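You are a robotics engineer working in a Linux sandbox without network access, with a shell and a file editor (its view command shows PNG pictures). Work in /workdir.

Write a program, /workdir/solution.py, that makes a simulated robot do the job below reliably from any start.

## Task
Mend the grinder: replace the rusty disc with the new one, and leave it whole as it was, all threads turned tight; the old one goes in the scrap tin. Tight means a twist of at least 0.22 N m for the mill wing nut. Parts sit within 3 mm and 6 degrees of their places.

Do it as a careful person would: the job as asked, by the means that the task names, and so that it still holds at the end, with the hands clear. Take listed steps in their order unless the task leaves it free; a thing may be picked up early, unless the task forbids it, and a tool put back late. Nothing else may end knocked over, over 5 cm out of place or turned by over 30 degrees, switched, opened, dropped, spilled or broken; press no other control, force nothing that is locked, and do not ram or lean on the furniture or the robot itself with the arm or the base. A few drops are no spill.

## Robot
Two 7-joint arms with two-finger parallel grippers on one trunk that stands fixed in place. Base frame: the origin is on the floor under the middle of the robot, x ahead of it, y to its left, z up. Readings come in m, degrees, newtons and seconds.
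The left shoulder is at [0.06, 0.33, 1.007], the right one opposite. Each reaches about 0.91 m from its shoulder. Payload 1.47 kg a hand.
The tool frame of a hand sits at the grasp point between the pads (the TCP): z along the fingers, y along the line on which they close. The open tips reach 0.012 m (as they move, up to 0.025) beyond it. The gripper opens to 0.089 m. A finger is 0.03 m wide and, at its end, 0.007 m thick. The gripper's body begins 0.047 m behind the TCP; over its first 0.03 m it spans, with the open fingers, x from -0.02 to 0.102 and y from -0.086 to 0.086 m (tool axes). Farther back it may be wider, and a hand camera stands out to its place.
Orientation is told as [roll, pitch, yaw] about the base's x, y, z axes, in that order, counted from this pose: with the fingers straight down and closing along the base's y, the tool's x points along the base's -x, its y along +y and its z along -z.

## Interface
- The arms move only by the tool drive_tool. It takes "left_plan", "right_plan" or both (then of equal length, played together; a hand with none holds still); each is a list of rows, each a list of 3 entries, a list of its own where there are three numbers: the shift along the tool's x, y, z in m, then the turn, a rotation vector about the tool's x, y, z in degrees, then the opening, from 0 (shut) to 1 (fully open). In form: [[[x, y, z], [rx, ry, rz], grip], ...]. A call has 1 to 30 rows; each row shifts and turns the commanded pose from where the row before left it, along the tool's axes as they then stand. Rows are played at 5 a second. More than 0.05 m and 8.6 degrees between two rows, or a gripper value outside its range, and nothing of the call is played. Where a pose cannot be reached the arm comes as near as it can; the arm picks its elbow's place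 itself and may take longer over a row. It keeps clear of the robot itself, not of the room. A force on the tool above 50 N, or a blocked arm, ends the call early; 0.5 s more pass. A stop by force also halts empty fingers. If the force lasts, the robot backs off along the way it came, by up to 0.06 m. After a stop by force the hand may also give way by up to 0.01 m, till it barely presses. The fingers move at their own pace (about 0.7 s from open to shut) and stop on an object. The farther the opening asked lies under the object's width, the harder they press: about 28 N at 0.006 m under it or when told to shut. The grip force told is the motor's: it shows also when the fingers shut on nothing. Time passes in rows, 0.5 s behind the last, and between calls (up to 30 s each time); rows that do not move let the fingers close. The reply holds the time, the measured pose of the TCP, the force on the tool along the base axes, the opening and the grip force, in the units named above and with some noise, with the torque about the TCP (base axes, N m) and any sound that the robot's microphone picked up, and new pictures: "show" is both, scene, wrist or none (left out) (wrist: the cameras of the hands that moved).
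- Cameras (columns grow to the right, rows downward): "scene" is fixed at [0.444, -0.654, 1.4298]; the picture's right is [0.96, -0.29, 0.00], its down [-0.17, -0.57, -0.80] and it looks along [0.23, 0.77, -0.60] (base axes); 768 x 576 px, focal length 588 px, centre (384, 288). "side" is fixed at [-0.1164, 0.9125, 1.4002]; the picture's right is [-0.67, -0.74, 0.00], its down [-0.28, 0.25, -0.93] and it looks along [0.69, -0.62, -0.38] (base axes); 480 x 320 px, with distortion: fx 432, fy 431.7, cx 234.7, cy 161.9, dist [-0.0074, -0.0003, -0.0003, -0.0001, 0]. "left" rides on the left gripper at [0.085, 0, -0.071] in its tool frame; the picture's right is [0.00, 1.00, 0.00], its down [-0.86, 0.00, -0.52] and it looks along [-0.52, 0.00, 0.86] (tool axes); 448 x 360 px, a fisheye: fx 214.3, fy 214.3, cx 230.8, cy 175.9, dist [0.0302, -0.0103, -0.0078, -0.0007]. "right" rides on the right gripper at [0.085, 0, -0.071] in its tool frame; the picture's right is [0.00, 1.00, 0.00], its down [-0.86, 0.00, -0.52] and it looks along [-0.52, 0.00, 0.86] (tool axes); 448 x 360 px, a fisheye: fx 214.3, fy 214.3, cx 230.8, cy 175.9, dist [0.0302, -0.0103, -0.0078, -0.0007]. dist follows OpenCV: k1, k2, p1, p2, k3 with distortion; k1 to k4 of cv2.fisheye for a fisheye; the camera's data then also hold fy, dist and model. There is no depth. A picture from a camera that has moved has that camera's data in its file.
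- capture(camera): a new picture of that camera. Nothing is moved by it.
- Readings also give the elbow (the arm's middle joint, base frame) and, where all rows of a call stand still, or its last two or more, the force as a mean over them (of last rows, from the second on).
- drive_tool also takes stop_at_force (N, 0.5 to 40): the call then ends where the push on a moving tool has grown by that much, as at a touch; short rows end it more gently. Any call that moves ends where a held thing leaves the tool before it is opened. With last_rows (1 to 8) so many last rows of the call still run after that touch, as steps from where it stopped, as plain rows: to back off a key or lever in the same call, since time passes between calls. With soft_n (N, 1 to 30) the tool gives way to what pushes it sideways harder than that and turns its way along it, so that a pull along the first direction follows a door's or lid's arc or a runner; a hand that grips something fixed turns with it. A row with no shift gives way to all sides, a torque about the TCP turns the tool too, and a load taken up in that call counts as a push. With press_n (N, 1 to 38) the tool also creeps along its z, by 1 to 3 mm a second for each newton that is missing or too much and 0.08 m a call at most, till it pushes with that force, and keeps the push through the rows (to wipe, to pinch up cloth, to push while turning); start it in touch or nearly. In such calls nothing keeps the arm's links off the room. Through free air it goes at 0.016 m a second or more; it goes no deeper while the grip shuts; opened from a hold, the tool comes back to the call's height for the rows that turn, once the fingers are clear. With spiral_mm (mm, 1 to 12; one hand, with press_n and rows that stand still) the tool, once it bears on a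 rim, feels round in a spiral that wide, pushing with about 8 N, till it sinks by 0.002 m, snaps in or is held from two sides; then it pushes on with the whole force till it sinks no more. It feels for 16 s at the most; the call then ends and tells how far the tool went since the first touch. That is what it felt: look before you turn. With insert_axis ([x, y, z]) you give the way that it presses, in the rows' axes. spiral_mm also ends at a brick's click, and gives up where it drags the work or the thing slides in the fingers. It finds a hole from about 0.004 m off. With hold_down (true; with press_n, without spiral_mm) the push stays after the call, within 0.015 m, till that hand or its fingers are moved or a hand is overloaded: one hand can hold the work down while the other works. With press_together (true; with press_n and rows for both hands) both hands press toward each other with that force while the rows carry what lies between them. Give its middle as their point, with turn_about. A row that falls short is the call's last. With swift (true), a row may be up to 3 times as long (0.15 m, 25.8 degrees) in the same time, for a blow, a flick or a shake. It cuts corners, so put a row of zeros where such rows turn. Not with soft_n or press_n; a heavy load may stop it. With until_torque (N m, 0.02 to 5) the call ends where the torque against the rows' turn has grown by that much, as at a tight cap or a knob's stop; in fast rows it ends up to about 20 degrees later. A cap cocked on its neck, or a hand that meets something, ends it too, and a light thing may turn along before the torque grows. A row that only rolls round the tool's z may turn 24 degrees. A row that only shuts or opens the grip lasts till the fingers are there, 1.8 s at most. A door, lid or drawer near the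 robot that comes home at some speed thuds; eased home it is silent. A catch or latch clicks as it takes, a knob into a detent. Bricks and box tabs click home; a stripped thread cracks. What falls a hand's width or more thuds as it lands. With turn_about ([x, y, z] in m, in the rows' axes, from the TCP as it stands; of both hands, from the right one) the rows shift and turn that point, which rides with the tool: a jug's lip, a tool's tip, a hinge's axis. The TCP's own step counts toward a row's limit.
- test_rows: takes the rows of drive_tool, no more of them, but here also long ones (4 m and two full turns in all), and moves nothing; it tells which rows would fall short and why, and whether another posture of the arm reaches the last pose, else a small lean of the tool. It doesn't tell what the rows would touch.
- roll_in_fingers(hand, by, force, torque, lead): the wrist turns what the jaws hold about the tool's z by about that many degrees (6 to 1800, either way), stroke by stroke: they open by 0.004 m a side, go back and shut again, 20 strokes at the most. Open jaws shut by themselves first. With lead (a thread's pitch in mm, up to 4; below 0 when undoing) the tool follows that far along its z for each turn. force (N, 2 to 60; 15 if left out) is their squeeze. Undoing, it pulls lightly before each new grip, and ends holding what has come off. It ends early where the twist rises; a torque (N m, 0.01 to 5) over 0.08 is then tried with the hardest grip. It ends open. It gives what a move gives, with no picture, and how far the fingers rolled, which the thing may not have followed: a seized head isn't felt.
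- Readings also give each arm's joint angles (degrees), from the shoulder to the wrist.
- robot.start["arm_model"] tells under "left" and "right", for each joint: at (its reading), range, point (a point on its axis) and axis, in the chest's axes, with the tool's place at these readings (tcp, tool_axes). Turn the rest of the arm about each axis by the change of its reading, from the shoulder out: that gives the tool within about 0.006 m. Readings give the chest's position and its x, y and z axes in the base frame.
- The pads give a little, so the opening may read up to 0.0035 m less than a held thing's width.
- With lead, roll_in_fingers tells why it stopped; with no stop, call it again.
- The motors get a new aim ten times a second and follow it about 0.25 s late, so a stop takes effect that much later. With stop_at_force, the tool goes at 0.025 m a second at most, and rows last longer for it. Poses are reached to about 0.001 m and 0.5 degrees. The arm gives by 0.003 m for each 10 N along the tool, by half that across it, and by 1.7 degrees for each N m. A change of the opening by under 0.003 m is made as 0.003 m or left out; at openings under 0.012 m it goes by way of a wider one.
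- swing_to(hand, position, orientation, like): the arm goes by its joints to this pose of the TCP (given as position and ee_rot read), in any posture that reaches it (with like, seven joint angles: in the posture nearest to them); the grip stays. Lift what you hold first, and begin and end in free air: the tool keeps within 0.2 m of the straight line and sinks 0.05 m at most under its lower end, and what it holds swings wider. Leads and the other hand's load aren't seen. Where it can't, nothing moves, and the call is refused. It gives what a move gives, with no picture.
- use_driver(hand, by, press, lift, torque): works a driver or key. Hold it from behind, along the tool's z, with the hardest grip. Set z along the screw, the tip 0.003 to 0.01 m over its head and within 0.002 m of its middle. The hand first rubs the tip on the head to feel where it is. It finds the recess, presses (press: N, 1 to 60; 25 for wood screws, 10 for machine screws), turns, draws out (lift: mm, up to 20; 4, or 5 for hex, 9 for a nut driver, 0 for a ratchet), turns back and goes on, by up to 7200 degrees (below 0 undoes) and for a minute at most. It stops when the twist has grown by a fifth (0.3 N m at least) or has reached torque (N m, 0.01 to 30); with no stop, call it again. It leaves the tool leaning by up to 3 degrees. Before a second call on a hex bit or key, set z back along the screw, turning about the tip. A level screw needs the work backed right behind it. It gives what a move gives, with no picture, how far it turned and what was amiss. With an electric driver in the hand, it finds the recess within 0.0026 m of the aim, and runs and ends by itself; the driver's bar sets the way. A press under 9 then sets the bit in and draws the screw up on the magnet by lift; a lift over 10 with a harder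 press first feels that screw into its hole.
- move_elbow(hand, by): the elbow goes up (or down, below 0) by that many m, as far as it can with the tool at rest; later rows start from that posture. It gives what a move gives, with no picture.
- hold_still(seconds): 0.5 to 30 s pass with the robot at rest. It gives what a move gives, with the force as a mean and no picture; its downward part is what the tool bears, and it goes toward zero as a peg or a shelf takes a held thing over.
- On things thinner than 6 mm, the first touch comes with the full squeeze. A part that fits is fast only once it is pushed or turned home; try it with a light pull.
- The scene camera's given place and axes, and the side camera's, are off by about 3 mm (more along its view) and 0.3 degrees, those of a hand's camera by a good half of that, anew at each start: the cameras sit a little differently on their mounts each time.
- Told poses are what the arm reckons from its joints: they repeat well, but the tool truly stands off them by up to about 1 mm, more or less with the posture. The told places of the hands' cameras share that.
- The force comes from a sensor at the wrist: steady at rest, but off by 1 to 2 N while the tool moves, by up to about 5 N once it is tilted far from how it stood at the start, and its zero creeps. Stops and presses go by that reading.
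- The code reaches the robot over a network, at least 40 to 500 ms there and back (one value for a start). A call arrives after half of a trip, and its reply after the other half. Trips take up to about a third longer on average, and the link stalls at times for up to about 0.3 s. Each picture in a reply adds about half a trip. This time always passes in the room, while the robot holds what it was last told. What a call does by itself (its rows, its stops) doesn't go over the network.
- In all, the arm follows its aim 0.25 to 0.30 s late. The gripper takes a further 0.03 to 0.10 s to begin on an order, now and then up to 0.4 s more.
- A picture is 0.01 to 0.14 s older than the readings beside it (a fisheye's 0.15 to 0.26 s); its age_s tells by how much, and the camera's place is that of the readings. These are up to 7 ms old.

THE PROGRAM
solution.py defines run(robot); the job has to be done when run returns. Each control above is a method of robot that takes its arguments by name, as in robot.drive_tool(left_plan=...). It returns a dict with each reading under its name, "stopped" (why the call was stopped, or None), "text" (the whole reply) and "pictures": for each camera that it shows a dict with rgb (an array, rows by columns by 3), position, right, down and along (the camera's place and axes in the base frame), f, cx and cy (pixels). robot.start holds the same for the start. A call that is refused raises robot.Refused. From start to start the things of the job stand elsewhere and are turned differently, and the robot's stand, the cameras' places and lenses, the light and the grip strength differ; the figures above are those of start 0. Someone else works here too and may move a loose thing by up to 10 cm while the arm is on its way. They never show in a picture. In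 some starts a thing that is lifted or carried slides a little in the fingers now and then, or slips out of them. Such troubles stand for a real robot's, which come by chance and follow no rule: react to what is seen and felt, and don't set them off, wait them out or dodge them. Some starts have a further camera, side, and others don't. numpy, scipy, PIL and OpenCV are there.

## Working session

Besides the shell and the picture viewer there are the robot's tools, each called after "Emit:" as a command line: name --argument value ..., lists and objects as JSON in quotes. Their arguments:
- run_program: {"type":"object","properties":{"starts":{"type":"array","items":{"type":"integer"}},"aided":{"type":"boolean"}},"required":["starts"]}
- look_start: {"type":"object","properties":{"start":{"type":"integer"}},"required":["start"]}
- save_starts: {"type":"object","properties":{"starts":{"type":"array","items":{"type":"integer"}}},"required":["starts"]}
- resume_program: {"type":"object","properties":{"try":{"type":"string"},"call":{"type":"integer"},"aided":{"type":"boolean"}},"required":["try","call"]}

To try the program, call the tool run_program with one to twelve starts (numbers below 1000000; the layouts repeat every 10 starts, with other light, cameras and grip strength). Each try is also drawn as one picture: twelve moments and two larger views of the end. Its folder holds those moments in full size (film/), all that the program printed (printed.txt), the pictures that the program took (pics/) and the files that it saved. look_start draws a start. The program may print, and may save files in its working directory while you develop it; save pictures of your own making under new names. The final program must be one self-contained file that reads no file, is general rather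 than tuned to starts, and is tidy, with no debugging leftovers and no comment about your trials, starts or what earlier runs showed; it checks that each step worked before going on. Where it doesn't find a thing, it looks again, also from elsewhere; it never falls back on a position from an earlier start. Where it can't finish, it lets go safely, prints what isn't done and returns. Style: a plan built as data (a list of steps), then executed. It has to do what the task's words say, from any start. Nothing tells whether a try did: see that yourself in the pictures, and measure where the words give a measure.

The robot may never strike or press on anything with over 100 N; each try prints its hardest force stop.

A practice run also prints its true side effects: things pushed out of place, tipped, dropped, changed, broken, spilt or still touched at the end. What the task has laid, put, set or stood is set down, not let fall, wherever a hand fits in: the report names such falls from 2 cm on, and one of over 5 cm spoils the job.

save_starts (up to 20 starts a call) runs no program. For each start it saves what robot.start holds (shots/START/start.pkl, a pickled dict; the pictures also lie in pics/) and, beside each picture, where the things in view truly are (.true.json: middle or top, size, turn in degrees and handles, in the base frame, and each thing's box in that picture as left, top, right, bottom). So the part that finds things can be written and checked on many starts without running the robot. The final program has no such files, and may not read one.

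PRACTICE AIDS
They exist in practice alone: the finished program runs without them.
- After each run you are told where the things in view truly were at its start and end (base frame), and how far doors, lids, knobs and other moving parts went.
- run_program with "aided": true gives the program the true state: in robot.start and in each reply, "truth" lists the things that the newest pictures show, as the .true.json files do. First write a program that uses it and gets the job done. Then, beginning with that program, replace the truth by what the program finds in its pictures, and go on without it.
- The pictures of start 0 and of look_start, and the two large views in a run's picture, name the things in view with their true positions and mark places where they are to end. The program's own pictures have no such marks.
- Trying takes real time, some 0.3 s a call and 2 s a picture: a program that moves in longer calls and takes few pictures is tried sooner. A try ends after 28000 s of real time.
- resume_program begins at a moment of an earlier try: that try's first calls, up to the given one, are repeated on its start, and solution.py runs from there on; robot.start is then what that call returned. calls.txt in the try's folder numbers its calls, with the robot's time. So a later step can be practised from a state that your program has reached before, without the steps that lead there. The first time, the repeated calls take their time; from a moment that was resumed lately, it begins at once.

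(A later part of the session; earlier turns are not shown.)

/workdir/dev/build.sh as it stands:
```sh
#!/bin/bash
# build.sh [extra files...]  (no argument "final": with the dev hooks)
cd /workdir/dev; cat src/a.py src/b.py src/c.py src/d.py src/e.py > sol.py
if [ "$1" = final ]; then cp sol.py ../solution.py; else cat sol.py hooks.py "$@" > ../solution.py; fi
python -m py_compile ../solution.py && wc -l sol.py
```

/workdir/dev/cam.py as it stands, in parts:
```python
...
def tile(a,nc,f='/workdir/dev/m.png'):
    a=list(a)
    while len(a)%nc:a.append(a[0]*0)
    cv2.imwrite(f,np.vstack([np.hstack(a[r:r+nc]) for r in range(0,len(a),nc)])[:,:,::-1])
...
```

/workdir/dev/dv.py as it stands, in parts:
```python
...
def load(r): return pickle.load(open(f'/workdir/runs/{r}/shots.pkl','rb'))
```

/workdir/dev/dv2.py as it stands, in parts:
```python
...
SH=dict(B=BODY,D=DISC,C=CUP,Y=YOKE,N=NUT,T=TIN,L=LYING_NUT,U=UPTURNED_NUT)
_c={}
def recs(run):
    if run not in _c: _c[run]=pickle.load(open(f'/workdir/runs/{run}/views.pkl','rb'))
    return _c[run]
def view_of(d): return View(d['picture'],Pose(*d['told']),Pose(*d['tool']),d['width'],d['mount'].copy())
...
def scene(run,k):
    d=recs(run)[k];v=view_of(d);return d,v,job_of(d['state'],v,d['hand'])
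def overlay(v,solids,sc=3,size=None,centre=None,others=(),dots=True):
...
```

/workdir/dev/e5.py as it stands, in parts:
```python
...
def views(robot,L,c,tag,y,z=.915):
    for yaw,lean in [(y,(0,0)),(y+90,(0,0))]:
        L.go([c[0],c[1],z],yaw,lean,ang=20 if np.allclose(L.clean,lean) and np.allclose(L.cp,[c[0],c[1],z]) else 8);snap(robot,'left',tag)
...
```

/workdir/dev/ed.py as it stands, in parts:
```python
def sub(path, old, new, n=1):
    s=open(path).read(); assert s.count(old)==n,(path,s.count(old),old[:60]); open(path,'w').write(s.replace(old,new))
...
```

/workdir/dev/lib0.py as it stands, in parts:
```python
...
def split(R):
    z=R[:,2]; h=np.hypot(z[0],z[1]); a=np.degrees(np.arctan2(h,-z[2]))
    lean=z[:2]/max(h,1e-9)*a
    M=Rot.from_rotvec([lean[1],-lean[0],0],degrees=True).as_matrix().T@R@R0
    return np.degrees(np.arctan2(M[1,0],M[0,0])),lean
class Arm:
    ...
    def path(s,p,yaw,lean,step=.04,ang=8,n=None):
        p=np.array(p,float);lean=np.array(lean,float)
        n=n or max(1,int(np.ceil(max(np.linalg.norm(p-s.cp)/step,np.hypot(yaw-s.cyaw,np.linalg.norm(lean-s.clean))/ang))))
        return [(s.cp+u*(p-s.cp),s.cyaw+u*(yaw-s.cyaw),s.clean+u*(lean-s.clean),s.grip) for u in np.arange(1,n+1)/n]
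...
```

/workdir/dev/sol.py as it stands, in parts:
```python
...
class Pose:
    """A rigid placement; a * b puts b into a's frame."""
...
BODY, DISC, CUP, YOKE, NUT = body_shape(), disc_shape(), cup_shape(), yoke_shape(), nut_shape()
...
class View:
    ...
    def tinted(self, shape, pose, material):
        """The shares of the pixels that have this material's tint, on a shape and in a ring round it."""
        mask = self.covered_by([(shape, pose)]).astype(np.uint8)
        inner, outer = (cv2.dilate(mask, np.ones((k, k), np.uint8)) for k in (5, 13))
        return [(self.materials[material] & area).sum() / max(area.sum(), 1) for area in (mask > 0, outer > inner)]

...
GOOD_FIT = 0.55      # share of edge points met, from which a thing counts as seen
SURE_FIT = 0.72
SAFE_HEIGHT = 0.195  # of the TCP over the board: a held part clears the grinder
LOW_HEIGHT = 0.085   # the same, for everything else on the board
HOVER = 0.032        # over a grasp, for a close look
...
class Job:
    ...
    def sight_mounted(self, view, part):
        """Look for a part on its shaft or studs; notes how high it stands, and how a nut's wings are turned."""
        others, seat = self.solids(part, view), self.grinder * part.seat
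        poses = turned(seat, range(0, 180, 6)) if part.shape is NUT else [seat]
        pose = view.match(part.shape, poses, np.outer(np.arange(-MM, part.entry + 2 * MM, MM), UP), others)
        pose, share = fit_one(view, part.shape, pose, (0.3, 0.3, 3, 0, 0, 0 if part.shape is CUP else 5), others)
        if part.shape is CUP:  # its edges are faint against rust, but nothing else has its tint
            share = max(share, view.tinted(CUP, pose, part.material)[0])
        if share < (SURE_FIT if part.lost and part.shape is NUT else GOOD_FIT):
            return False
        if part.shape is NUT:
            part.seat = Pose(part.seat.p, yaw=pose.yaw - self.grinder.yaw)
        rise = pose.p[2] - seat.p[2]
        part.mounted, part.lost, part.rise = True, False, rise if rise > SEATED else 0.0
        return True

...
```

```bash
cd /workdir/dev; cat hooks.py res.py lg3.py dv2.py ed.py x_perch.py x_drop2.py t28.py; ls ../runs | tail -40
```

```text
# ---- dev hooks
import pickle as _pk, sys as _sys, time as _tm, traceback as _tb
np.set_printoptions(suppress=True, linewidth=250, precision=2)
_LOG = open('log.txt', 'w'); _V = []; _S = dict(n=0, t=0, job=None, truth=None)
def _log(*a): print(*a, file=_LOG, flush=True)
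def _f(v, k=1, d=1): return '[' + ' '.join(f'{x*k:.{d}f}' for x in np.ravel(v)) + ']'
def _P(p): return 'None' if p is None else f'{_f(p.p,1000)} y{p.yaw:.1f} t{p.tilt:.1f}'
def _who(k=2):
    f = _sys._getframe(k); o = []
    while f and len(o) < 3:
        if not f.f_code.co_name.startswith(('_', '<')): o.append(f.f_code.co_name)
        f = f.f_back
    return '<'.join(o)
class _Robot:
    def __init__(s, r): s.r = r; s.start = r.start; s.Refused = r.Refused
    def __getattr__(s, n):
        def _call(**k):
            _S['n'] += 1; r = getattr(s.r, n)(**k)
            if r.get('truth'): _S['truth'] = r['truth']
            if 't' in r: _S['t'] = r['t']
            if n == 'drive_tool':
                a = _S['job'].left if 'left_plan' in k else _S['job'].right; h = a.hand; aim = a.aim.copy(); a.read(r); e = a.now - aim
                snd = [l[:100] for l in r['text'].split('\n') if any(w in l for w in ('sound', 'heard', 'spiral', 'short'))]
                _log(f"{_S['n']} {r['t']:.0f}s {h[0]} {_who()} n{len(k[h+'_plan'])} {_f(a.now[:3],1000)} y{a.now[3]:.0f} e{_f(e[:3],1000)}{_f(e[3:])} F{_f(a.force)} T{a.twist:.2f} w{a.width*1000:.1f}", (r['stopped'] or '')[:150], *snd, *([f"lean{_f(a.now[4:],1,0)} J{_f(r[h+'_joint angles'],1,0)}"] if norm(a.now[4:]) > 40 else []))
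            return r
        return _call
_look = Arm.look
def _look2(s):
    v = _look(s); j = _S['job']; v.k = len(_V)
    _V.append(dict(picture={k: x for k, x in v.picture.items()}, told=(v.told.p, v.told.R), tool=(v.tool.p, v.tool.R), width=s.width, mount=s.mount.copy(), who=_who(), n=_S['n'], hand=s.hand, truth=_S['truth'], fits=[],
                   state=_pk.loads(_pk.dumps(_state(j)))))
    _log(f"{_S['n']} LOOK {v.k} {_who()}")
    return v
Arm.look = _look2
_fit = fit
def fit(views, shapes, pose, *a, **k):
    p, sh = _fit(views, shapes, pose, *a, **k)
    name = {BODY: 'B', DISC: 'D', CUP: 'C', YOKE: 'Y', NUT: 'N', TIN: 'T', LYING_NUT: 'L', UPTURNED_NUT: 'U'}.get(shapes[0][0], '?'); tt = ''
    key = dict(B='fixed grinding', D='disc', C='cup', Y='yoke', N='nut', L='nut', U='nut').get(name, '##'); h = dict(B=.0745, D=.0105, C=.008, Y=.017, N=.011, L=.011, U=.011).get(name, 0)
    c = [t for t in (_S['truth'] or []) if key in t['name'] and 'centre' in t]
    if c:
        q = p.put([0, 0, h]); t = min(c, key=lambda t: norm(q - t['centre'])); tt = f"ERR {_f(q - t['centre'],1000)} y{wrap(p.yaw - t['yaw'], dict(B=360, D=60, C=1e-3).get(name, 180)):.1f} t{t.get('tilt')}"
    _log(f"    fit {_who()} {name} {_P(p)} share {sh:.2f} moved {_f(p.p - pose.p,1000)}", tt)
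    for v in views:
        if hasattr(v, 'k'): _V[v.k]['fits'].append((name, len(shapes), p.p, p.R, sh, _who()))
    return p, sh
def _wrapstep(k, words, f):
    def _step(job, *a):
        _log(f"=== {words} (t={_S['t']:.0f}, call {_S['n']})"); ok = False
        try: f(job, *a); ok = True
        except Exception as e:
            _log('!!!', type(e).__name__, e); raise
        finally:
            _pk.dump(_V, open('views.pkl', 'wb'))
            _pk.dump(dict(_state(job), step=k + ok, ok=ok), open(f"state_{_S['n']}.pkl", 'wb'))
    return _step
def _enc(v): return ('Pose', v.p, v.R) if isinstance(v, Pose) else ('Part', v.name) if isinstance(v, Part) else v
def _dec(j, v): return (Pose(v[1], v[2]) if v[0] == 'Pose' else j.parts[v[1]]) if isinstance(v, tuple) and v and isinstance(v[0], str) else v
def _state(j):
    return dict(job={k: _enc(getattr(j, k)) for k in ('grinder', 'home', 'tin', 'board')},
                parts={n: {k: _enc(getattr(p, k)) for k in ('mounted', 'pose', 'seat', 'rise', 'lost', 'spot')} for n, p in j.parts.items()},
                arms={a.hand: {k: _enc(getattr(a, k)) for k in ('mount', 'aim', 'opening', 'load', 'held', 'tool_in_camera')} for a in j.arms})
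def _restore(j, s):
    for o, d in [(j, s['job'])] + [(j.parts[n], d) for n, d in s['parts'].items()] + [(getattr(j, n), d) for n, d in s['arms'].items()]:
        for k, v in d.items(): setattr(o, k, _dec(j, v))
PLAN = [(w, _wrapstep(k, w, f), *a) for k, (w, f, *a) in enumerate(PLAN)]
_RESUME = None
_init = Job.__init__
def _init2(s, robot):
    if _RESUME:
        robot.start = dict(robot.start); z = np.eye(3)
        robot.start['pictures'] = {h: dict(position=z[0], right=z[0], down=z[1], along=z[2]) for h in ('left', 'right')}
    _init(s, robot); _S['job'] = s
    if _RESUME:
        _restore(s, _RESUME)
        if not _RESUME['ok']:
            try: s.recover()
            except Setback as e: _log('!!! recover', e)
Job.__init__ = _init2
_recover = Job.recover
def _recover2(s):
    _log('--- recover')
    try: _recover(s)
    except Exception as e:
        _log('!!! recover', type(e).__name__, e); raise
    finally: _pk.dump(_V, open('views.pkl', 'wb'))
Job.recover = _recover2
_run = run
def run(robot):
    t0 = _tm.time()
    try: _run(_Robot(robot))
    except Exception: _log(_tb.format_exc()); raise
    finally: _pk.dump(_V, open('views.pkl', 'wb')); _log('mount', _S['job'].left.mount, 'real', round(_tm.time() - t0), 'sim', _S['t'])
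# res.py RUN:CALL[:NSTEPS] ... [-e "stmts on s"]
import sys,pickle
args=sys.argv[1:];stm=[]
if '-e' in args: i=args.index('-e');stm=args[i+1:];args=args[:i]
S=[]
for a in args:
    run,call,*n=a.split(':');s=pickle.load(open(f'/workdir/runs/{run}/state_{call}.pkl','rb'));s['n']=int(n[0]) if n else 99
    for kv in stm: exec(kv)
    S.append(s);print(run,s['step'],s['ok'])
open('/workdir/dev/x_res.py','w').write(f"""
_STATES = _pk.loads({pickle.dumps(S)!r})
_run3 = run
def run(robot):
    global _RESUME, PLAN
    _RESUME = min(_STATES, key=lambda s: sum(norm(s['arms'][h]['aim'][:3] - robot.start[h + '_position']) for h in ('left', 'right')))
    PLAN = PLAN[_RESUME['step']:][:_RESUME['n']]
    _run3(robot)
""")
# lg3.py RUN pattern nth before after [minshare]
import sys,re
run,pat,n,b,a=sys.argv[1:6];ms=float(sys.argv[6]) if len(sys.argv)>6 else .66
L=open(f'/workdir/runs/{run}/log.txt').read().split('\n')
def keep(x):
    if x.startswith('    fit'): return 'sight_grinder' not in x and (float(re.search(r'share (\S+)',x)[1])>ms or 'fit_one' not in x)
    return not ('jaws<' in x and 'take' not in x) and not x.startswith(('--- rec','===')) and 'go<let_go' not in x
L=[x for x in L if keep(x)];I=[i for i,x in enumerate(L) if re.search(pat,x)];i=I[int(n)-1];last=None
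for x in L[max(0,i-int(b)):i+int(a)+1]:
    x=re.sub(r' moved \[.*?\]|play<|fit_one<|fit_loose<| T-?0.0\d|<find_part|<recover|<pick|<take_off|    fit','',x)
    x=re.sub(r' e\[(\S?\d\.\d ?){3}\]\[(\S?[0-2]\.\d ?){3}\]','',x);x=re.sub(r'stopped in row (\d+) \(\w+ hand\): (.{22}).*',r'STOP\1 \2',x)
    print(x[:175])
from sol import *
import pickle,sys
from cam import tile,gam
np.set_printoptions(suppress=True,linewidth=200,precision=2)
SH=dict(B=BODY,D=DISC,C=CUP,Y=YOKE,N=NUT,T=TIN,L=LYING_NUT,U=UPTURNED_NUT)
_c={}
def recs(run):
    if run not in _c: _c[run]=pickle.load(open(f'/workdir/runs/{run}/views.pkl','rb'))
    return _c[run]
def view_of(d): return View(d['picture'],Pose(*d['told']),Pose(*d['tool']),d['width'],d['mount'].copy())
def _dec(j, v): return (Pose(v[1], v[2]) if v[0] == 'Pose' else j.parts[v[1]]) if isinstance(v, tuple) and v and isinstance(v[0], str) else v
class R: Refused=Exception
_start=pickle.load(open('/workdir/shots/0/start.pkl','rb'))
def job_of(s,view=None,hand='left'):
    r=R();r.start=_start;j=Job(r)
    for o, d in [(j, s['job'])] + [(j.parts[n], d) for n, d in s['parts'].items()] + [(getattr(j, n), d) for n, d in s['arms'].items()]:
        for k, v in d.items(): setattr(o, k, _dec(j, v))
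    for a in j.arms: a.tool=pose_of(a.aim);a.now=a.aim.copy()
    if view: getattr(j,hand).tool=view.tool
    return j
def scene(run,k):
    d=recs(run)[k];v=view_of(d);return d,v,job_of(d['state'],v,d['hand'])
def overlay(v,solids,sc=3,size=None,centre=None,others=(),dots=True):
    im=cv2.resize(gam(v.picture['rgb'],.75),None,fx=sc,fy=sc,interpolation=cv2.INTER_CUBIC)
    for k,(s,at) in enumerate(solids if dots else []):
        i,n=v.edges(s,at,[*solids[:k],*solids[k+1:],*others])
        if not len(i): continue
        px=v.project(at.put(s.edges[i,:3]));g,st=v.nearest_edge(px,n,2);ok=(norm(g-px)<1)&(st>5)
        for q,o in zip(px,ok): cv2.circle(im,(int((q[0]+.5)*sc*4-2),int((q[1]+.5)*sc*4-2)),4,(0,255,0) if o else (255,0,255),-1,cv2.LINE_AA,2)
    if size:
        c=v.project(solids[0][1].put(solids[0][0].points)).mean(0) if centre is None else np.array(centre)
        im=cv2.getRectSubPix(im,(int(size[0]),int(size[1])),tuple(map(float,c*sc)))
    return im
def show(items,nc=3,sc=5,size=(400,400),fi=0,dots=True):
    ims=[]
    for run,k in items:
        d=recs(run)[k];v=view_of(d);f=d['fits'][fi]
        im=overlay(v,[(SH[f[0]],Pose(f[2],f[3]))],sc,size,dots=dots);cv2.putText(im,f'{run[-2:]}:{k} {f[4]:.2f}',(5,20),0,.6,(255,255,0),2);ims.append(im)
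    tile(ims,nc)
def sub(path, old, new, n=1):
    s=open(path).read(); assert s.count(old)==n,(path,s.count(old),old[:60]); open(path,'w').write(s.replace(old,new))
def between(path,a,b,new):
    s=open(path).read();i=s.index(a);j=s.index(b,i);open(path,'w').write(s[:i]+new+s[j:])
a,b,c,d,e=[f'/workdir/dev/src/{x}.py' for x in 'abcde']

# ---- perch test: let nuts and the cup fall from just over the grinder
_rng = None; _done = set()
_travel = Job.travel
def _travel2(s, arm, goal):
    global _rng
    if _rng is None: _rng = np.random.default_rng(int(abs(s.left.tool_in_camera.p[0] * 1e9 + s.left.aim[:3].sum() * 1e7)) % 2**31 + 7)
    part = arm.load; back = 'insert' in _who(2)
    key = part and (part.name, back)
    if not part or part.shape not in (NUT, CUP) or key in _done or part.fallen: return _travel(s, arm, goal)
    _done.add(key)
    if _rng.random() > (.35 if back else .7): return _travel(s, arm, goal)
    if part.shape is NUT and _rng.random() < .7: q = (_rng.uniform(22, 52) * _rng.choice([-1, 1]), _rng.uniform(-6, 6), 126); h = _rng.uniform(10, 42)
    else: a = _rng.uniform(0, 6.28); r = _rng.uniform(22, 34); q = (r * np.cos(a), r * np.sin(a), 86); h = _rng.uniform(45, 80) if part.shape is CUP else 60
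    p = s.grinder.put(np.array(q) * MM) + (h * MM + .027) * UP
    g = stance(np.r_[p[:2], s.level + SAFE_HEIGHT], arm.easy_yaw(p) + _rng.uniform(-60, 60))
    _travel(s, arm, arm.drawn_in(g)); arm.go(raised(arm.aim, min(0, max(p[2], s.level + .178 * (part.shape is NUT)) - arm.aim[2])))
    real = arm.robot; z = [[0, 0, 0], [0, 0, 0]]
    real.drive_tool(**{arm.hand + '_plan': [[*z, (arm.width + .012) / FULL_OPENING]] * 3})
    try: arm.jaws(0)
    finally:
        real.capture(camera='scene'); name = part.name.replace('first ', '').replace('second ', '')
        _log('DROP', part.name, back, 'at', _f(q, 1, 0), [(_f(s.grinder.inverse().put(t['centre']), 1000, 0), t['yaw'], t.get('tilt')) for t in _S['truth'] if name in t['name']])
    raise Setback('test')
Job.travel = _travel2

# ---- drop test: open the fingers during some carries, then let the real recovery work
_rng = None; _done = set(); _ALT = None; _P_DROP = dict(nut=.6, yoke=.4, cup=.5, disc=.2)
_travel = Job.travel
def _travel2(s, arm, goal):
    global _rng, _ALT
    if _rng is None:
        _rng = np.random.default_rng(int(abs(s.left.tool_in_camera.p[0] * 1e9 + s.left.aim[:3].sum() * 1e7)) % 2**31 + 7); _ALT = _rng.random() < .35; _log('ALT', _ALT)
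    part = arm.load
    key = part and (part.name, 'insert' in _who(2))
    if not part or key in _done: return _travel(s, arm, goal)
    _done.add(key)
    if _rng.random() > _P_DROP[part.name.split()[-1]]: return _travel(s, arm, goal)
    real = arm.robot; k = int(_rng.integers(1, 6)); w = min(1, (arm.width + .012) / FULL_OPENING)
    class _R:
        def drive_tool(_, **kw):
            rows = kw[arm.hand + '_plan']; rows = rows[:k + 3]; n = len(rows)
            for r in rows[min(k, n - 1):]: r[2] = w
            real.drive_tool(**{arm.hand + '_plan': rows})
            r = real.drive_tool(**{arm.hand + '_plan': [[[0, 0, 0], [0, 0, 0], 0]]}); r['stopped'] = 'test drop'
            return r
    arm.robot = _R()
    try: _travel(s, arm, goal)
    finally:
        arm.robot = real; real.capture(camera='scene'); name = part.name.replace('first ', '').replace('second ', '')
        _log('DROP', part.name, key[1], 'row', k, 'grinder', _P(s.grinder), [(t['centre'], t['yaw'], t.get('tilt')) for t in _S['truth'] if name in t['name']])
Job.travel = _travel2
_grips = Part.grips.fget
Part.grips = property(lambda p: _grips(p)[::-1] if _ALT and not p.mounted and not p.fallen else _grips(p))
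from dv2 import *
import sol,sys,time
def test(run,ks,name):
    S=[scene(run,k) for k in ks];views=[s[1] for s in S];d,v,j=S[0]
    for w in views: w.mount=views[0].mount
    part=j.parts[name];part.lost=True;part.mounted=False
    T=[t for t in d['truth'] if name.split()[-1] in t['name']] if d['truth'] else []
    f=sol.fit
    def g(vs,shapes,pose,*a,**k):
        p,sh=f(vs,shapes,pose,*a,**k)
        if len(vs)>1: print('   ',round(p.tilt),(j.grinder.inverse().put(p.put([0,0,.01]))*1e3).round(),round(sh,2),[round(w.tinted(shapes[0][0],p,part.material)[0],2) for w in vs])
        return p,sh
    sol.fit=g;t0=time.time();ok=j.sight_perched(views,part);sol.fit=f
    print(run,ks,ok,[((j.grinder.inverse().put(t['centre'])*1e3).round(),t['tilt']) for t in T],f'{time.time()-t0:.0f}s')
if __name__=='__main__':
    for run in ('020_start82','019_start80'):
        print([(k,d['who'].split('<')[0][:3],round(norm(d['tool'][0][:2]-d['state']['job']['grinder'][1][:2])*100)) for k,d in enumerate(recs(run)) if d['state']['job']['grinder'] and any(p['lost'] for p in d['state']['parts'].values())][:16])
019_start82
019_start83
019_start84
019_start85
019_start86
019_start87
019_start88
019_start89
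020_start81
020_start82
020_start83
020_start85
020_start86
020_start87
020_start88
020_start89
020_start90
020_start91
021_start100
021_start101
021_start102
021_start103
021_start104
021_start105
021_start106
021_start107
021_start108
021_start109
021_start110
021_start111
022_start120
022_start121
022_start122
022_start123
022_start124
022_start125
022_start126
022_start127
022_start128
022_start129
```

```bash
cd /workdir/dev; cat ../runs/022_start128/printed.txt; grep -n "DROP\|!!!\|=== put on" ../runs/022_start128/log.txt | cut -c1-220; python lg3.py 022_start128 "DROP thrust cup True" 1 2 22 0.3
```

```text
take off the second wing nut: the second wing nut slipped out of the fingers
take off the thrust cup: the thrust cup slipped out of the fingers
put on the thrust cup: the thrust cup slipped out of the fingers
screw the first wing nut tight: the first wing nut slipped out of the fingers
screw the first wing nut tight: the fingers missed the first wing nut
screw the second wing nut tight: the second wing nut couldn't be brought over its seat
The grinder is mended and the rusty disc lies in the scrap tin.
197:DROP second wing nut False at [-20 -27 86] [('[-173 -6 11]', -1.0, 0), ('[-27 -62 8]', 85.0, 90)]
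198:!!! Setback the second wing nut slipped out of the fingers
419:DROP thrust cup False at [33 3 86] [('[33 4 96]', -147.0, 0)]
420:!!! Setback the thrust cup slipped out of the fingers
557:=== put on the new disc (t=619, call 310)
601:=== put on the thrust cup (t=686, call 341)
614:DROP thrust cup True at [-27 17 86] [('[-29 16 96]', -48.0, 0)]
615:!!! Setback the thrust cup slipped out of the fingers
649:=== put on the thrust cup (t=726, call 364)
653:=== put on the yoke (t=726, call 365)
693:DROP first wing nut True at [14 -22 86] [('[69 -56 8]', 26.0, 90), ('[-168 -14 11]', -127.0, 0)]
694:!!! Setback the first wing nut slipped out of the fingers
785:!!! Setback the fingers missed the first wing nut
980:!!! Setback the second wing nut couldn't be brought over its seat
349 703s l go<insert n3 [702.9 108.6 889.1] y183 F[0.4 0.1 -0.2] w25.7 
350 704s l insert<put_on<run n3 [702.9 108.7 889.2] y183 F[0.4 0.2 0.0] w37.5 
DROP thrust cup True at [-27 17 86] [('[-29 16 96]', -48.0, 0)]
!!! Setback the thrust cup slipped out of the fingers
355 710s l go<travel n6 [702.8 108.5 924.6] y161 F[0.2 0.2 0.3] w18.1 
356 LOOK 54 search
357 714s l go<travel n9 [702.4 108.8 924.8] y261 F[0.3 0.2 0.2] w18.1 
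358 LOOK 55 search
 sight_loose C [682.9 127.1 743.1] y83.4 t90.0 share 1.00 ERR [-12.1 16.2 -82.9] y0.0 t0
359 718s l go<travel n13 [702.8 109.1 925.9] y61 F[0.3 0.2 0.1] w18.1 
360 LOOK 56 search
 sight_loose C [724.6 156.8 730.2] y146.8 t0.0 share 0.50 ERR [21.6 46.8 -87.8] y-0.0 t0
 sight_loose C [723.8 148.2 743.1] y151.0 t90.0 share 0.74 ERR [24.7 45.2 -82.9] y0.0 t0
361 722s l go<travel n14 [559.9 160.1 1029.5] y170 F[0.5 0.0 0.6] w18.1 
362 LOOK 57 search
363 726s l go<travel n10 [560.2 380.3 1029.8] y170 F[0.6 -0.3 0.4] w18.1 
364 LOOK 58 search
 sight_mounted<sight_part C [686.0 82.1 829.4] y-95.2 t0.0 share 0.63 ERR [-17.0 -27.9 11.4] y0.0 t0
365 LOOK 59 confirm_seated<put_on<run
 sight_mounted<sight_part C [686.0 82.2 829.6] y-95.2 t0.0 share 0.61 ERR [-17.0 -27.8 11.6] y0.0 t0
366 732s l go<travel n20 [624.5 283.8 788.3] y265 F[0.3 -0.1 -0.1] w42.1 
367 LOOK 60 reach_for<insert
 sight_loose Y [624.8 283.7 730.2] y85.1 t0.0 share 0.96 ERR [0.8 -1.3 0.2] y0.1 t0
 sight_loose Y [613.7 284.6 743.0] y85.0 t97.0 share 0.44 ERR [6.5 -1.9 -6.1] y0.0 t0
368 734s l go<reach_for n2 [624.6 283.6 781.1] y265 F[0.3 0.2 0.1] w42.1 
```

```bash
cd /workdir/dev; cat > t30.py <<'E'
from dv2 import *
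ims=[]
for k in (54,55,58,59):
    d,v,j=scene('022_start128',k);seat=j.grinder*j.parts['thrust cup'].seat
    im=overlay(v,[(CUP,seat)],6,(420,420));ims.append(im)
    print(k,v.tinted(CUP,seat,'brass'))
tile(ims,4)
E
python t30.py
```

```text
54 [np.float64(0.0), np.float64(0.0)]
55 [np.float64(0.0), np.float64(0.006329113924050633)]
58 [np.float64(0.0), np.float64(0.004901960784313725)]
59 [np.float64(0.0), np.float64(0.0)]
```

View /workdir/dev/m.png

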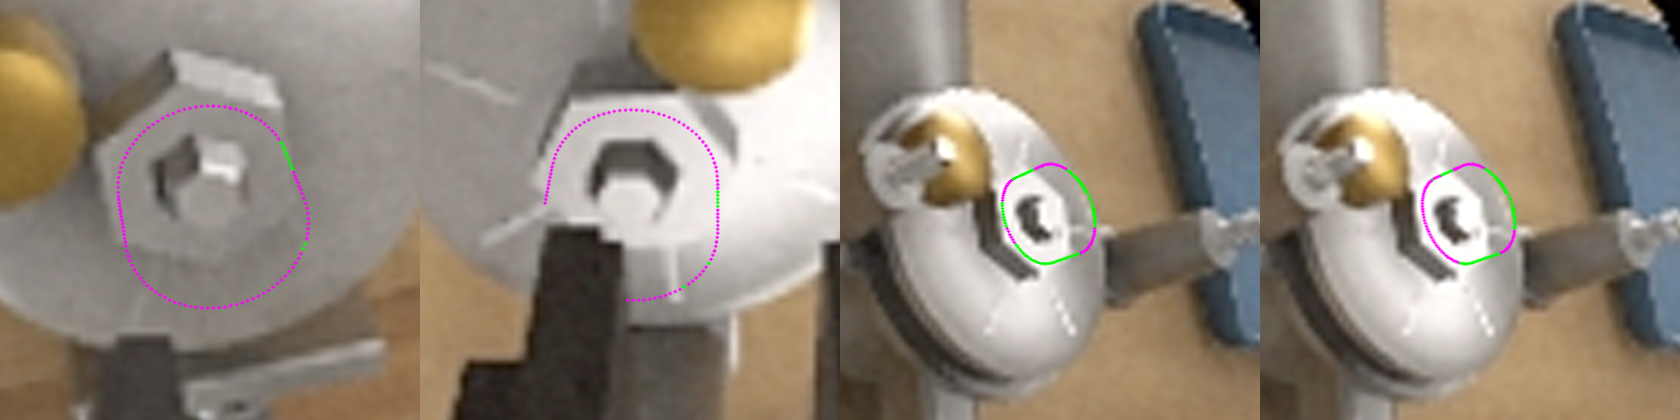

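```bash
cd /workdir/dev; cat > t31.py <<'E'
from dv2 import *
import os,collections
S=collections.defaultdict(list)
for run in sorted(os.listdir('../runs')):
    if run[:3] not in ('018','019','020','021','022') or not os.path.exists(f'../runs/{run}/views.pkl'): continue
    for k,d in enumerate(recs(run)):
        F=[f for f in d['fits'] if 'sight_mounted' in f[5]]
        if not F: continue
        v=view_of(d)
        for f in F:
            mats={'C':['brass'],'Y':['red'],'N':['steel'],'D':['rust','steel']}[f[0]]
            t=[round(float(v.tinted(SH[f[0]],Pose(f[2],f[3]),m)[0]),2) for m in mats]
            S[f[0]].append((round(f[4],2),t,run[1:3]+'_'+run[9:],k,d['who'].split('<')[0][:5]))
    _=__import__('dv2')._c.pop(run)
pickle.dump(dict(S),open('t31.pkl','wb'))
for n in 'CYDN':
    L=S[n];print(n,len(L))
    print(' by share',[x for x in sorted(L) if x[0]>0.4][:14])
    print(' by tint',sorted([x for x in L if x[0]>.55],key=lambda x:max(x[1]))[:8])
print(sorted([x for x in S['C'] if x[1][0]>0.05],key=lambda x:x[1])[:12])
E
python t31.py
```

```text
C 227
 by share [(0.43, [0.0], '20_85', 38, 'searc'), (0.45, [0.0], '22_128', 32, 'searc'), (0.45, [0.12], '22_128', 35, 'searc'), (0.47, [0.63], '19_84', 31, 'confi'), (0.58, [0.01], '19_80', 185, 'searc'), (0.58, [0.02], '19_80', 49, 'searc'), (0.58, [0.02], '19_80', 89, 'searc'), (0.58, [0.03], '19_80', 97, 'searc'), (0.59, [0.02], '19_80', 25, 'searc'), (0.59, [0.02], '19_80', 129, 'searc'), (0.59, [0.03], '19_80', 57, 'searc'), (0.59, [0.03], '19_80', 137, 'searc'), (0.61, [0.0], '22_128', 59, 'confi'), (0.61, [0.03], '19_80', 73, 'searc')]
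 by tint [(0.63, [0.0], '22_128', 58, 'searc'), (0.61, [0.0], '22_128', 59, 'confi'), (0.64, [0.01], '19_80', 81, 'searc'), (0.58, [0.01], '19_80', 185, 'searc'), (0.59, [0.02], '19_80', 25, 'searc'), (0.62, [0.02], '19_80', 41, 'searc'), (0.58, [0.02], '19_80', 49, 'searc'), (0.63, [0.02], '19_80', 65, 'searc')]
Y 98
 by share [(0.41, [0.0], '22_129', 35, 'searc'), (0.67, [0.55], '20_81', 59, 'reach'), (0.81, [0.66], '20_85', 49, 'confi'), (0.84, [0.69], '22_120', 18, 'reach'), (0.85, [0.72], '22_129', 19, 'reach'), (0.86, [0.69], '19_83', 19, 'reach'), (0.86, [0.74], '20_81', 20, 'reach'), (0.87, [0.7], '22_129', 98, 'reach'), (0.87, [0.75], '22_128', 25, 'reach'), (0.88, [0.54], '19_82', 4, 'reach'), (0.88, [0.69], '20_85', 58, 'reach'), (0.88, [0.74], '19_84', 34, 'confi'), (0.89, [0.54], '22_120', 4, 'reach'), (0.89, [0.7], '22_129', 96, 'reach')]
 by tint [(0.98, [0.53], '22_123', 73, 'reach'), (0.94, [0.54], '19_80', 4, 'reach'), (0.88, [0.54], '19_82', 4, 'reach'), (0.93, [0.54], '20_85', 68, 'reach'), (0.99, [0.54], '20_89', 46, 'reach'), (0.99, [0.54], '20_91', 54, 'reach'), (0.89, [0.54], '22_120', 4, 'reach'), (0.67, [0.55], '20_81', 59, 'reach')]
D 150
 by share [(0.41, [0.0, 0.94], '22_120', 38, 'searc'), (0.43, [0.0, 0.98], '20_86', 78, 'searc'), (0.43, [0.0, 0.98], '20_86', 132, 'searc'), (0.44, [0.0, 0.94], '22_120', 25, 'searc'), (0.44, [0.0, 0.98], '20_86', 40, 'searc'), (0.44, [0.0, 0.98], '20_86', 66, 'searc'), (0.44, [0.0, 0.98], '20_86', 84, 'searc'), (0.44, [0.0, 0.99], '20_86', 125, 'searc'), (0.45, [0.0, 0.98], '20_86', 90, 'searc'), (0.45, [0.0, 0.98], '20_86', 114, 'searc'), (0.45, [0.0, 0.98], '20_86', 120, 'searc'), (0.45, [0.0, 0.99], '20_86', 62, 'searc'), (0.45, [0.0, 0.99], '20_86', 83, 'searc'), (0.45, [0.0, 0.99], '20_86', 107, 'searc')]
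 by tint [(0.64, [0.9, 0.04], '22_123', 37, 'reach'), (0.73, [0.91, 0.05], '19_84', 23, 'reach'), (0.74, [0.91, 0.04], '20_81', 28, 'reach'), (0.7, [0.91, 0.04], '20_85', 31, 'reach'), (0.57, [0.0, 0.91], '20_86', 148, 'searc'), (0.72, [0.91, 0.03], '20_89', 20, 'reach'), (0.76, [0.91, 0.04], '20_91', 22, 'reach'), (0.74, [0.91, 0.05], '22_120', 24, 'reach')]
N 472
 by share [(0.41, [0.21], '19_89', 11, 'searc'), (0.41, [0.26], '22_126', 23, 'searc'), (0.41, [0.27], '19_86', 28, 'searc'), (0.41, [0.27], '19_86', 61, 'searc'), (0.41, [0.33], '19_82', 32, 'searc'), (0.41, [0.5], '19_85', 9, 'searc'), (0.41, [0.5], '19_85', 15, 'searc'), (0.41, [0.52], '19_85', 21, 'searc'), (0.41, [0.52], '19_85', 25, 'searc'), (0.41, [0.6], '20_82', 26, 'searc'), (0.41, [0.61], '19_87', 12, 'searc'), (0.41, [0.61], '19_87', 58, 'searc'), (0.41, [0.63], '19_87', 36, 'searc'), (0.41, [0.66], '20_82', 32, 'searc')]
 by tint [(0.65, [0.32], '22_123', 9, 'searc'), (0.57, [0.34], '19_82', 55, 'searc'), (0.56, [0.35], '19_82', 50, 'searc'), (0.57, [0.35], '19_82', 63, 'searc'), (0.56, [0.35], '19_89', 13, 'searc'), (0.79, [0.4], '19_89', 14, 'searc'), (0.85, [0.44], '19_88', 64, 'searc'), (0.64, [0.47], '19_86', 18, 'searc')]
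[(0.3, [0.06], '19_80', 34, 'reach'), (0.3, [0.06], '19_80', 50, 'reach'), (0.31, [0.06], '19_80', 66, 'reach'), (0.29, [0.06], '19_80', 74, 'reach'), (0.34, [0.06], '19_80', 90, 'reach'), (0.34, [0.06], '19_80', 98, 'reach'), (0.25, [0.06], '19_80', 122, 'reach'), (0.34, [0.06], '19_80', 138, 'reach'), (0.35, [0.06], '19_80', 146, 'reach'), (0.34, [0.06], '19_80', 154, 'reach'), (0.31, [0.06], '19_80', 162, 'reach'), (0.31, [0.06], '19_80', 170, 'reach')]
```

```bash
cd /workdir/dev; python - <<'E'
import pickle,numpy as np
S=pickle.load(open('t31.pkl','rb'))
print([x for x in sorted(S['C'],key=lambda x:x[1]) if x[1][0]>0.15][:22])
print(np.percentile([x[1][0] for x in S['C'] if x[4] in('reach','confi') and x[1][0]>.3],[0,5,25,50,100]))
print([x for x in S['D'] if x[4] in('reach','confi')and x[0]>.55 and max(x[1])<.92])
print([x for x in S['D'] if x[4]=='searc' and x[0]>.5])
print([x for x in S['N'] if x[4]=='searc' and x[0]>.66])
print(np.percentile([x[1][0] for x in S['N'] if x[4] in('reach','confi') and x[0]>.55],[0,5,25,50,100]),np.percentile([x[0] for x in S['N'] if x[4] in('reach','confi') and x[0]>.55],[0,5,25,50,100]))
E
cat ../runs/020_start86/printed.txt | head -20
```

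```text
[(0.47, [0.63], '19_84', 31, 'confi'), (0.78, [0.68], '20_85', 44, 'confi'), (0.62, [0.68], '20_87', 30, 'confi'), (0.69, [0.69], '20_91', 34, 'confi'), (0.61, [0.7], '20_81', 38, 'confi'), (0.94, [0.7], '22_123', 48, 'confi'), (0.84, [0.7], '22_129', 33, 'confi'), (0.7, [0.71], '20_90', 32, 'confi'), (0.79, [0.72], '20_89', 30, 'confi'), (0.86, [0.82], '19_84', 19, 'searc'), (0.82, [0.82], '19_84', 20, 'reach'), (0.73, [0.82], '20_86', 25, 'searc'), (0.84, [0.82], '20_86', 26, 'reach'), (0.82, [0.83], '19_84', 18, 'reach'), (0.85, [0.83], '22_120', 21, 'reach'), (0.84, [0.83], '22_124', 24, 'reach'), (0.85, [0.84], '19_80', 19, 'reach'), (0.86, [0.84], '20_86', 24, 'reach'), (0.86, [0.84], '22_121', 13, 'reach'), (0.88, [0.84], '22_128', 30, 'reach'), (0.85, [0.85], '20_81', 23, 'reach'), (0.85, [0.85], '20_85', 28, 'reach')]
[0.63  0.68  0.705 0.83  0.86 ]
[(0.73, [0.91, 0.05], '19_84', 23, 'reach'), (0.74, [0.91, 0.04], '20_81', 28, 'reach'), (0.7, [0.91, 0.04], '20_85', 31, 'reach'), (0.72, [0.91, 0.03], '20_89', 20, 'reach'), (0.76, [0.91, 0.04], '20_91', 22, 'reach'), (0.74, [0.91, 0.05], '22_120', 24, 'reach'), (0.64, [0.9, 0.04], '22_123', 37, 'reach'), (0.68, [0.91, 0.04], '22_125', 49, 'reach'), (0.69, [0.91, 0.03], '22_129', 25, 'reach')]
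[(0.55, [0.0, 0.97], '20_86', 30, 'searc'), (0.55, [0.0, 0.94], '20_86', 32, 'searc'), (0.52, [0.0, 0.97], '20_86', 36, 'searc'), (0.51, [0.0, 0.97], '20_86', 42, 'searc'), (0.55, [0.0, 0.92], '20_86', 44, 'searc'), (0.56, [0.0, 0.99], '20_86', 49, 'searc'), (0.58, [0.0, 0.99], '20_86', 54, 'searc'), (0.57, [0.0, 0.98], '20_86', 59, 'searc'), (0.55, [0.0, 0.98], '20_86', 64, 'searc'), (0.54, [0.0, 0.97], '20_86', 68, 'searc'), (0.51, [0.0, 0.92], '20_86', 70, 'searc'), (0.53, [0.0, 0.97], '20_86', 74, 'searc'), (0.53, [0.0, 0.94], '20_86', 76, 'searc'), (0.51, [0.0, 0.97], '20_86', 80, 'searc'), (0.53, [0.0, 0.97], '20_86', 86, 'searc'), (0.51, [0.0, 0.92], '20_86', 88, 'searc'), (0.53, [0.0, 0.99], '20_86', 89, 'searc'), (0.54, [0.0, 0.97], '20_86', 92, 'searc'), (0.54, [0.0, 0.93], '20_86', 94, 'searc'), (0.51, [0.0, 0.97], '20_86', 98, 'searc'), (0.51, [0.0, 0.94], '20_86', 100, 'searc'), (0.52, [0.0, 0.97], '20_86', 104, 'searc'), (0.55, [0.0, 0.93], '20_86', 106, 'searc'), (0.52, [0.0, 0.97], '20_86', 110, 'searc'), (0.54, [0.0, 0.93], '20_86', 112, 'searc'), (0.53, [0.0, 0.94], '20_86', 118, 'searc'), (0.51, [0.0, 0.97], '20_86', 122, 'searc'), (0.52, [0.0, 0.93], '20_86', 124, 'searc'), (0.53, [0.0, 0.97], '20_86', 128, 'searc'), (0.52, [0.0, 0.92], '20_86', 130, 'searc'), (0.52, [0.0, 0.97], '20_86', 134, 'searc'), (0.52, [0.0, 0.93], '20_86', 136, 'searc'), (0.54, [0.0, 0.97], '20_86', 140, 'searc'), (0.52, [0.0, 0.91], '20_86', 142, 'searc'), (0.53, [0.0, 0.97], '20_86', 146, 'searc'), (0.57, [0.0, 0.91], '20_86', 148, 'searc'), (0.58, [0.0, 0.98], '20_86', 153, 'searc'), (0.58, [0.0, 0.99], '20_86', 158, 'searc'), (0.58, [0.0, 0.99], '20_86', 163, 'searc'), (0.57, [0.0, 0.98], '20_86', 168, 'searc'), (0.51, [0.0, 0.99], '20_91', 26, 'searc')]
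[(0.89, [0.55], '19_80', 7, 'searc'), (0.96, [0.76], '19_83', 7, 'searc'), (0.8, [0.72], '19_83', 13, 'searc'), (0.93, [0.66], '19_84', 11, 'searc'), (0.68, [0.47], '19_88', 60, 'searc'), (0.85, [0.44], '19_88', 64, 'searc'), (0.79, [0.4], '19_89', 14, 'searc'), (0.93, [0.66], '20_89', 7, 'searc'), (0.92, [0.73], '20_90', 10, 'searc'), (0.83, [0.81], '22_128', 11, 'searc')]
[0.53 0.67 0.73 0.76 0.84] [0.79 0.82 0.88 0.92 0.97]
take off the first wing nut: the first wing nut slipped out of the fingers
take off the thrust cup: the thrust cup slipped out of the fingers
take off the rusty disc: the rusty disc slipped out of the fingers
take off the rusty disc: the hand doesn't get at the rusty disc
take off the rusty disc: the hand doesn't get at the rusty disc
take off the rusty disc: the hand doesn't get at the rusty disc
take off the rusty disc: the hand doesn't get at the rusty disc
Not done: take off the rusty disc; put on the new disc; put on the thrust cup; put on the yoke; screw the first wing nut tight; screw the second wing nut tight; put the rusty disc in the scrap tin; slide the grinder back to its place; take the hands clear
```

```bash
cd /workdir/dev; cat > p5.py <<'E'
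from ed import *
sub(e,'''        if part.shape is CUP:  # its edges are faint against rust, but nothing else has its tint
            share = max(share, view.tinted(CUP, pose, part.material)[0])
        if share < (SURE_FIT if part.lost and part.shape is NUT else GOOD_FIT):
            return False
''','''        least = {CUP: 0, NUT: SURE_FIT if part.lost else GOOD_FIT}.get(part.shape, GOOD_FIT)  # the cup's edges are faint
        if share < least or view.tinted(part.shape, pose, part.material)[0] < GOOD_TINT:
            return False
''')
sub(e,'''SURE_FIT = 0.72
''','''SURE_FIT = 0.72
GOOD_TINT = 0.38     # the same for the share of its pixels that have its tint
''')
E
python p5.py; ./build.sh; cat ../runs/022_start124/printed.txt | cut -c1-120; grep -n "DROP thrust" ../runs/022_start12[14]/log.txt; python lg3.py 022_start124 "DROP thrust cup" 1 0 40 0.55; grep -n "DROP thrust" ../runs/0{19,20}*/log.txt | sed 's/grinder.*\[(/ (/' | cut -c1-150
```

```text
1510 sol.py
take off the first wing nut: the first wing nut slipped out of the fingers
put on the thrust cup: the thrust cup slipped out of the fingers
put on the thrust cup: the thrust cup doesn't go on
put on the thrust cup: the thrust cup doesn't go on
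put on the thrust cup: the thrust cup doesn't go on
put on the thrust cup: the thrust cup doesn't go on
Not done: put on the thrust cup; put on the yoke; screw the first wing nut tight; screw the second wing nut tight; put t
../runs/022_start121/log.txt:263:DROP thrust cup False at [5 22 86] [('[197 66 8]', -143.0, 180)]
../runs/022_start124/log.txt:726:DROP thrust cup True at [-4 25 86] [('[-82 64 7]', 110.0, 180)]
DROP thrust cup True at [-4 25 86] [('[-82 64 7]', 110.0, 180)]
!!! Setback the thrust cup slipped out of the fingers
254 505s l go<travel n2 [738.8 188.0 926.2] y168 F[-0.3 -0.7 -0.1] w17.9 
255 LOOK 34 search
 sight_loose C [802.0 249.1 731.2] y99.0 t0.0 share 0.70 ERR [-2.0 3.1 1.2] y0.0 t180
 sight_loose C [799.5 253.2 744.1] y25.7 t90.0 share 0.65 ERR [-1.0 -0.0 6.1] y0.0 t180
256 509s l go<travel n7 [713.9 192.8 878.7] y158 F[-0.1 -0.6 0.0] w46.0 
257 LOOK 35 reach_for<slide_grinder<make_room
 sight_mounted<sight_part D [714.0 193.2 810.5] y-111.1 t0.0 share 0.70 ERR [0.0 0.2 2.0] y0.9 t0
258 510s l go<reach_for n2 [714.5 192.9 872.6] y158 F[0.0 -0.6 -0.1] w46.0 
259 512s l feel<reach_for n7 [714.0 192.5 846.4] y158 F[-0.2 -0.5 -0.4] w46.0 
261 518s l feel<slide_grinder n21 [655.9 147.3 847.1] y159 F[5.1 2.7 0.0] w28.1 
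262 519s l slide_grinder<make_room n1 [656.6 147.4 847.0] y159 F[-0.5 -0.8 0.3] w28.1 
265 LOOK 36 slide_grinder<make_room<reach_for
266 525s l go<travel n16 [802.0 249.0 791.8] y174 F[-0.1 -0.8 -0.2] w42.9 
267 LOOK 37 reach_for<insert
 sight_loose C [802.7 246.1 731.2] y106.4 t0.0 share 1.00 ERR [-1.3 0.1 1.2] y0.0 t180
268 527s l go<reach_for n2 [803.4 246.5 784.5] y181 F[-0.2 -1.2 0.0] w42.9 
269 529s l feel<reach_for n7 [802.8 246.2 759.6] y182 F[-0.4 -0.9 -0.3] w42.9 
270 530s l jaws<take n1 [802.8 246.1 759.9] y182 F[-0.1 -0.9 -0.2] w26.0 
271 531s l feel<take n2 [802.8 245.9 764.7] y182 F[-0.3 -0.9 -0.8] w26.0 
272 535s l go<travel n14 [656.6 148.7 877.7] y152 F[0.1 -0.5 -0.6] w26.0 
273 LOOK 38 insert<put_on<run
 measure<sight_held C [656.1 148.8 849.5] y76.8 t0.5 share 0.83 ERR [-0.9 -0.2 1.5] y0.0 t180
274 536s l go<insert n2 [656.2 147.4 869.4] y152 F[0.1 -0.6 -0.6] w26.0 
275 538s l feel<insert n4 [656.3 147.4 865.7] y152 F[-0.1 -0.6 0.1] w26.0 STOP3 the force on the tool 
276 555s l insert<put_on n3 [659.0 148.8 865.8] y152 F[-0.7 0.5 4.4] w26.0 
277 556s l feel<insert n2 [657.4 147.9 865.9] y152 F[0.0 -0.3 -0.8] w26.0 
278 557s l go<travel n2 [655.7 147.1 874.3] y151 F[-0.1 -0.8 -0.6] w26.0 
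279 LOOK 39 insert<put_on<run
 measure<sight_held C [654.6 147.7 845.5] y76.2 t1.1 share 0.69 ERR [-1.4 0.7 1.5] y0.0 t179
 measure<sight_held C [654.8 147.6 845.8] y76.2 t1.1 share 0.78 ERR [-1.1 0.6 1.8] y0.0 t179
280 558s l go<insert n2 [655.8 147.2 869.0] y151 F[0.1 -0.7 -0.4] w26.0 
281 559s l feel<insert n4 [656.1 147.1 865.8] y151 F[0.2 -0.8 0.3] w26.0 STOP3 the force on the tool 
282 577s l insert<put_on n3 [654.7 147.9 865.6] y152 F[-0.4 -2.8 6.0] w26.0 
283 578s l feel<insert n2 [653.6 150.7 865.7] y151 F[0.2 -1.1 0.4] w26.0 
284 579s l go<travel n2 [655.3 150.5 872.4] y151 F[0.1 -0.7 -0.6] w26.0 
285 LOOK 40 insert<put_on<run
 measure<sight_held C [654.5 150.5 844.1] y76.5 t1.6 share 0.83 ERR [-1.4 0.5 1.1] y-0.0 t179
286 580s l go<insert n2 [657.1 147.2 870.2] y152 F[-0.3 -0.9 -0.5] w26.0 
287 581s l feel<insert n4 [657.2 147.4 865.7] y152 F[0.4 -0.4 -0.3] w26.0 STOP3 the force on the tool 
../runs/019_start80/log.txt:271:DROP thrust cup False row 4  ([0.683, 0.296, 0.831], 121.0, 90)]
../runs/019_start84/log.txt:263:DROP thrust cup False row 3  ([0.717, 0.192, 0.838], -129.0, 0)]
../runs/020_start81/log.txt:353:DROP thrust cup False row 3  ([0.64, 0.436, 0.738], -41.0, 0)]
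../runs/020_start81/log.txt:432:DROP thrust cup True row 2  ([0.612, 0.462, 0.738], -39.0, 0)]
../runs/020_start85/log.txt:465:DROP thrust cup True row 5  ([0.657, 0.469, 0.738], 10.0, 0)]
../runs/020_start86/log.txt:350:DROP thrust cup False row 1  ([0.707, 0.169, 0.838], -95.0, 0)]
../runs/020_start89/log.txt:319:DROP thrust cup True row 4  ([0.741, 0.475, 0.738], -102.0, 0)]
../runs/020_start90/log.txt:246:DROP thrust cup False row 3  ([0.74, 0.392, 0.738], -121.0, 0)]
../runs/020_start91/log.txt:362:DROP thrust cup True row 3  ([0.59, 0.37, 0.738], -84.0, 0)]
```

```bash
cd /workdir/dev; cat > t30.py <<'E'
from dv2 import *
ims=[]
def one(run,k):
    d=recs(run)[k];v=view_of(d);f=max([f for f in d['fits'] if f[0]=='C'],key=lambda f:f[4])
    im=overlay(v,[(CUP,Pose(f[2],f[3]))],6,(400,400),dots=False);cv2.putText(im,f'{run[-3:]}:{k} {f[4]:.2f}',(5,20),0,.6,(255,255,0),2);ims.append(im)
def ks(run,who): return [k for k,d in enumerate(recs(run)) if any(f[0]=='C' and f[4]>.6 for f in d['fits']) and d['who'].startswith(who)]
for k in (34,37,38): one('022_start124',k)
for k in ks('022_start121','reach')[1:2]: one('022_start121',k)
print(ks('022_start124',''),ks('022_start121',''))
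for k in ks('022_start124','')[:4]: one('022_start124',k)
tile(ims,4)
E
python t30.py
```

```text
[24, 25, 26, 33, 34, 37, 38, 39, 40, 41, 42, 43, 44, 45, 46, 47, 48, 49, 50, 51] [13, 14, 15, 16, 17, 18]
```

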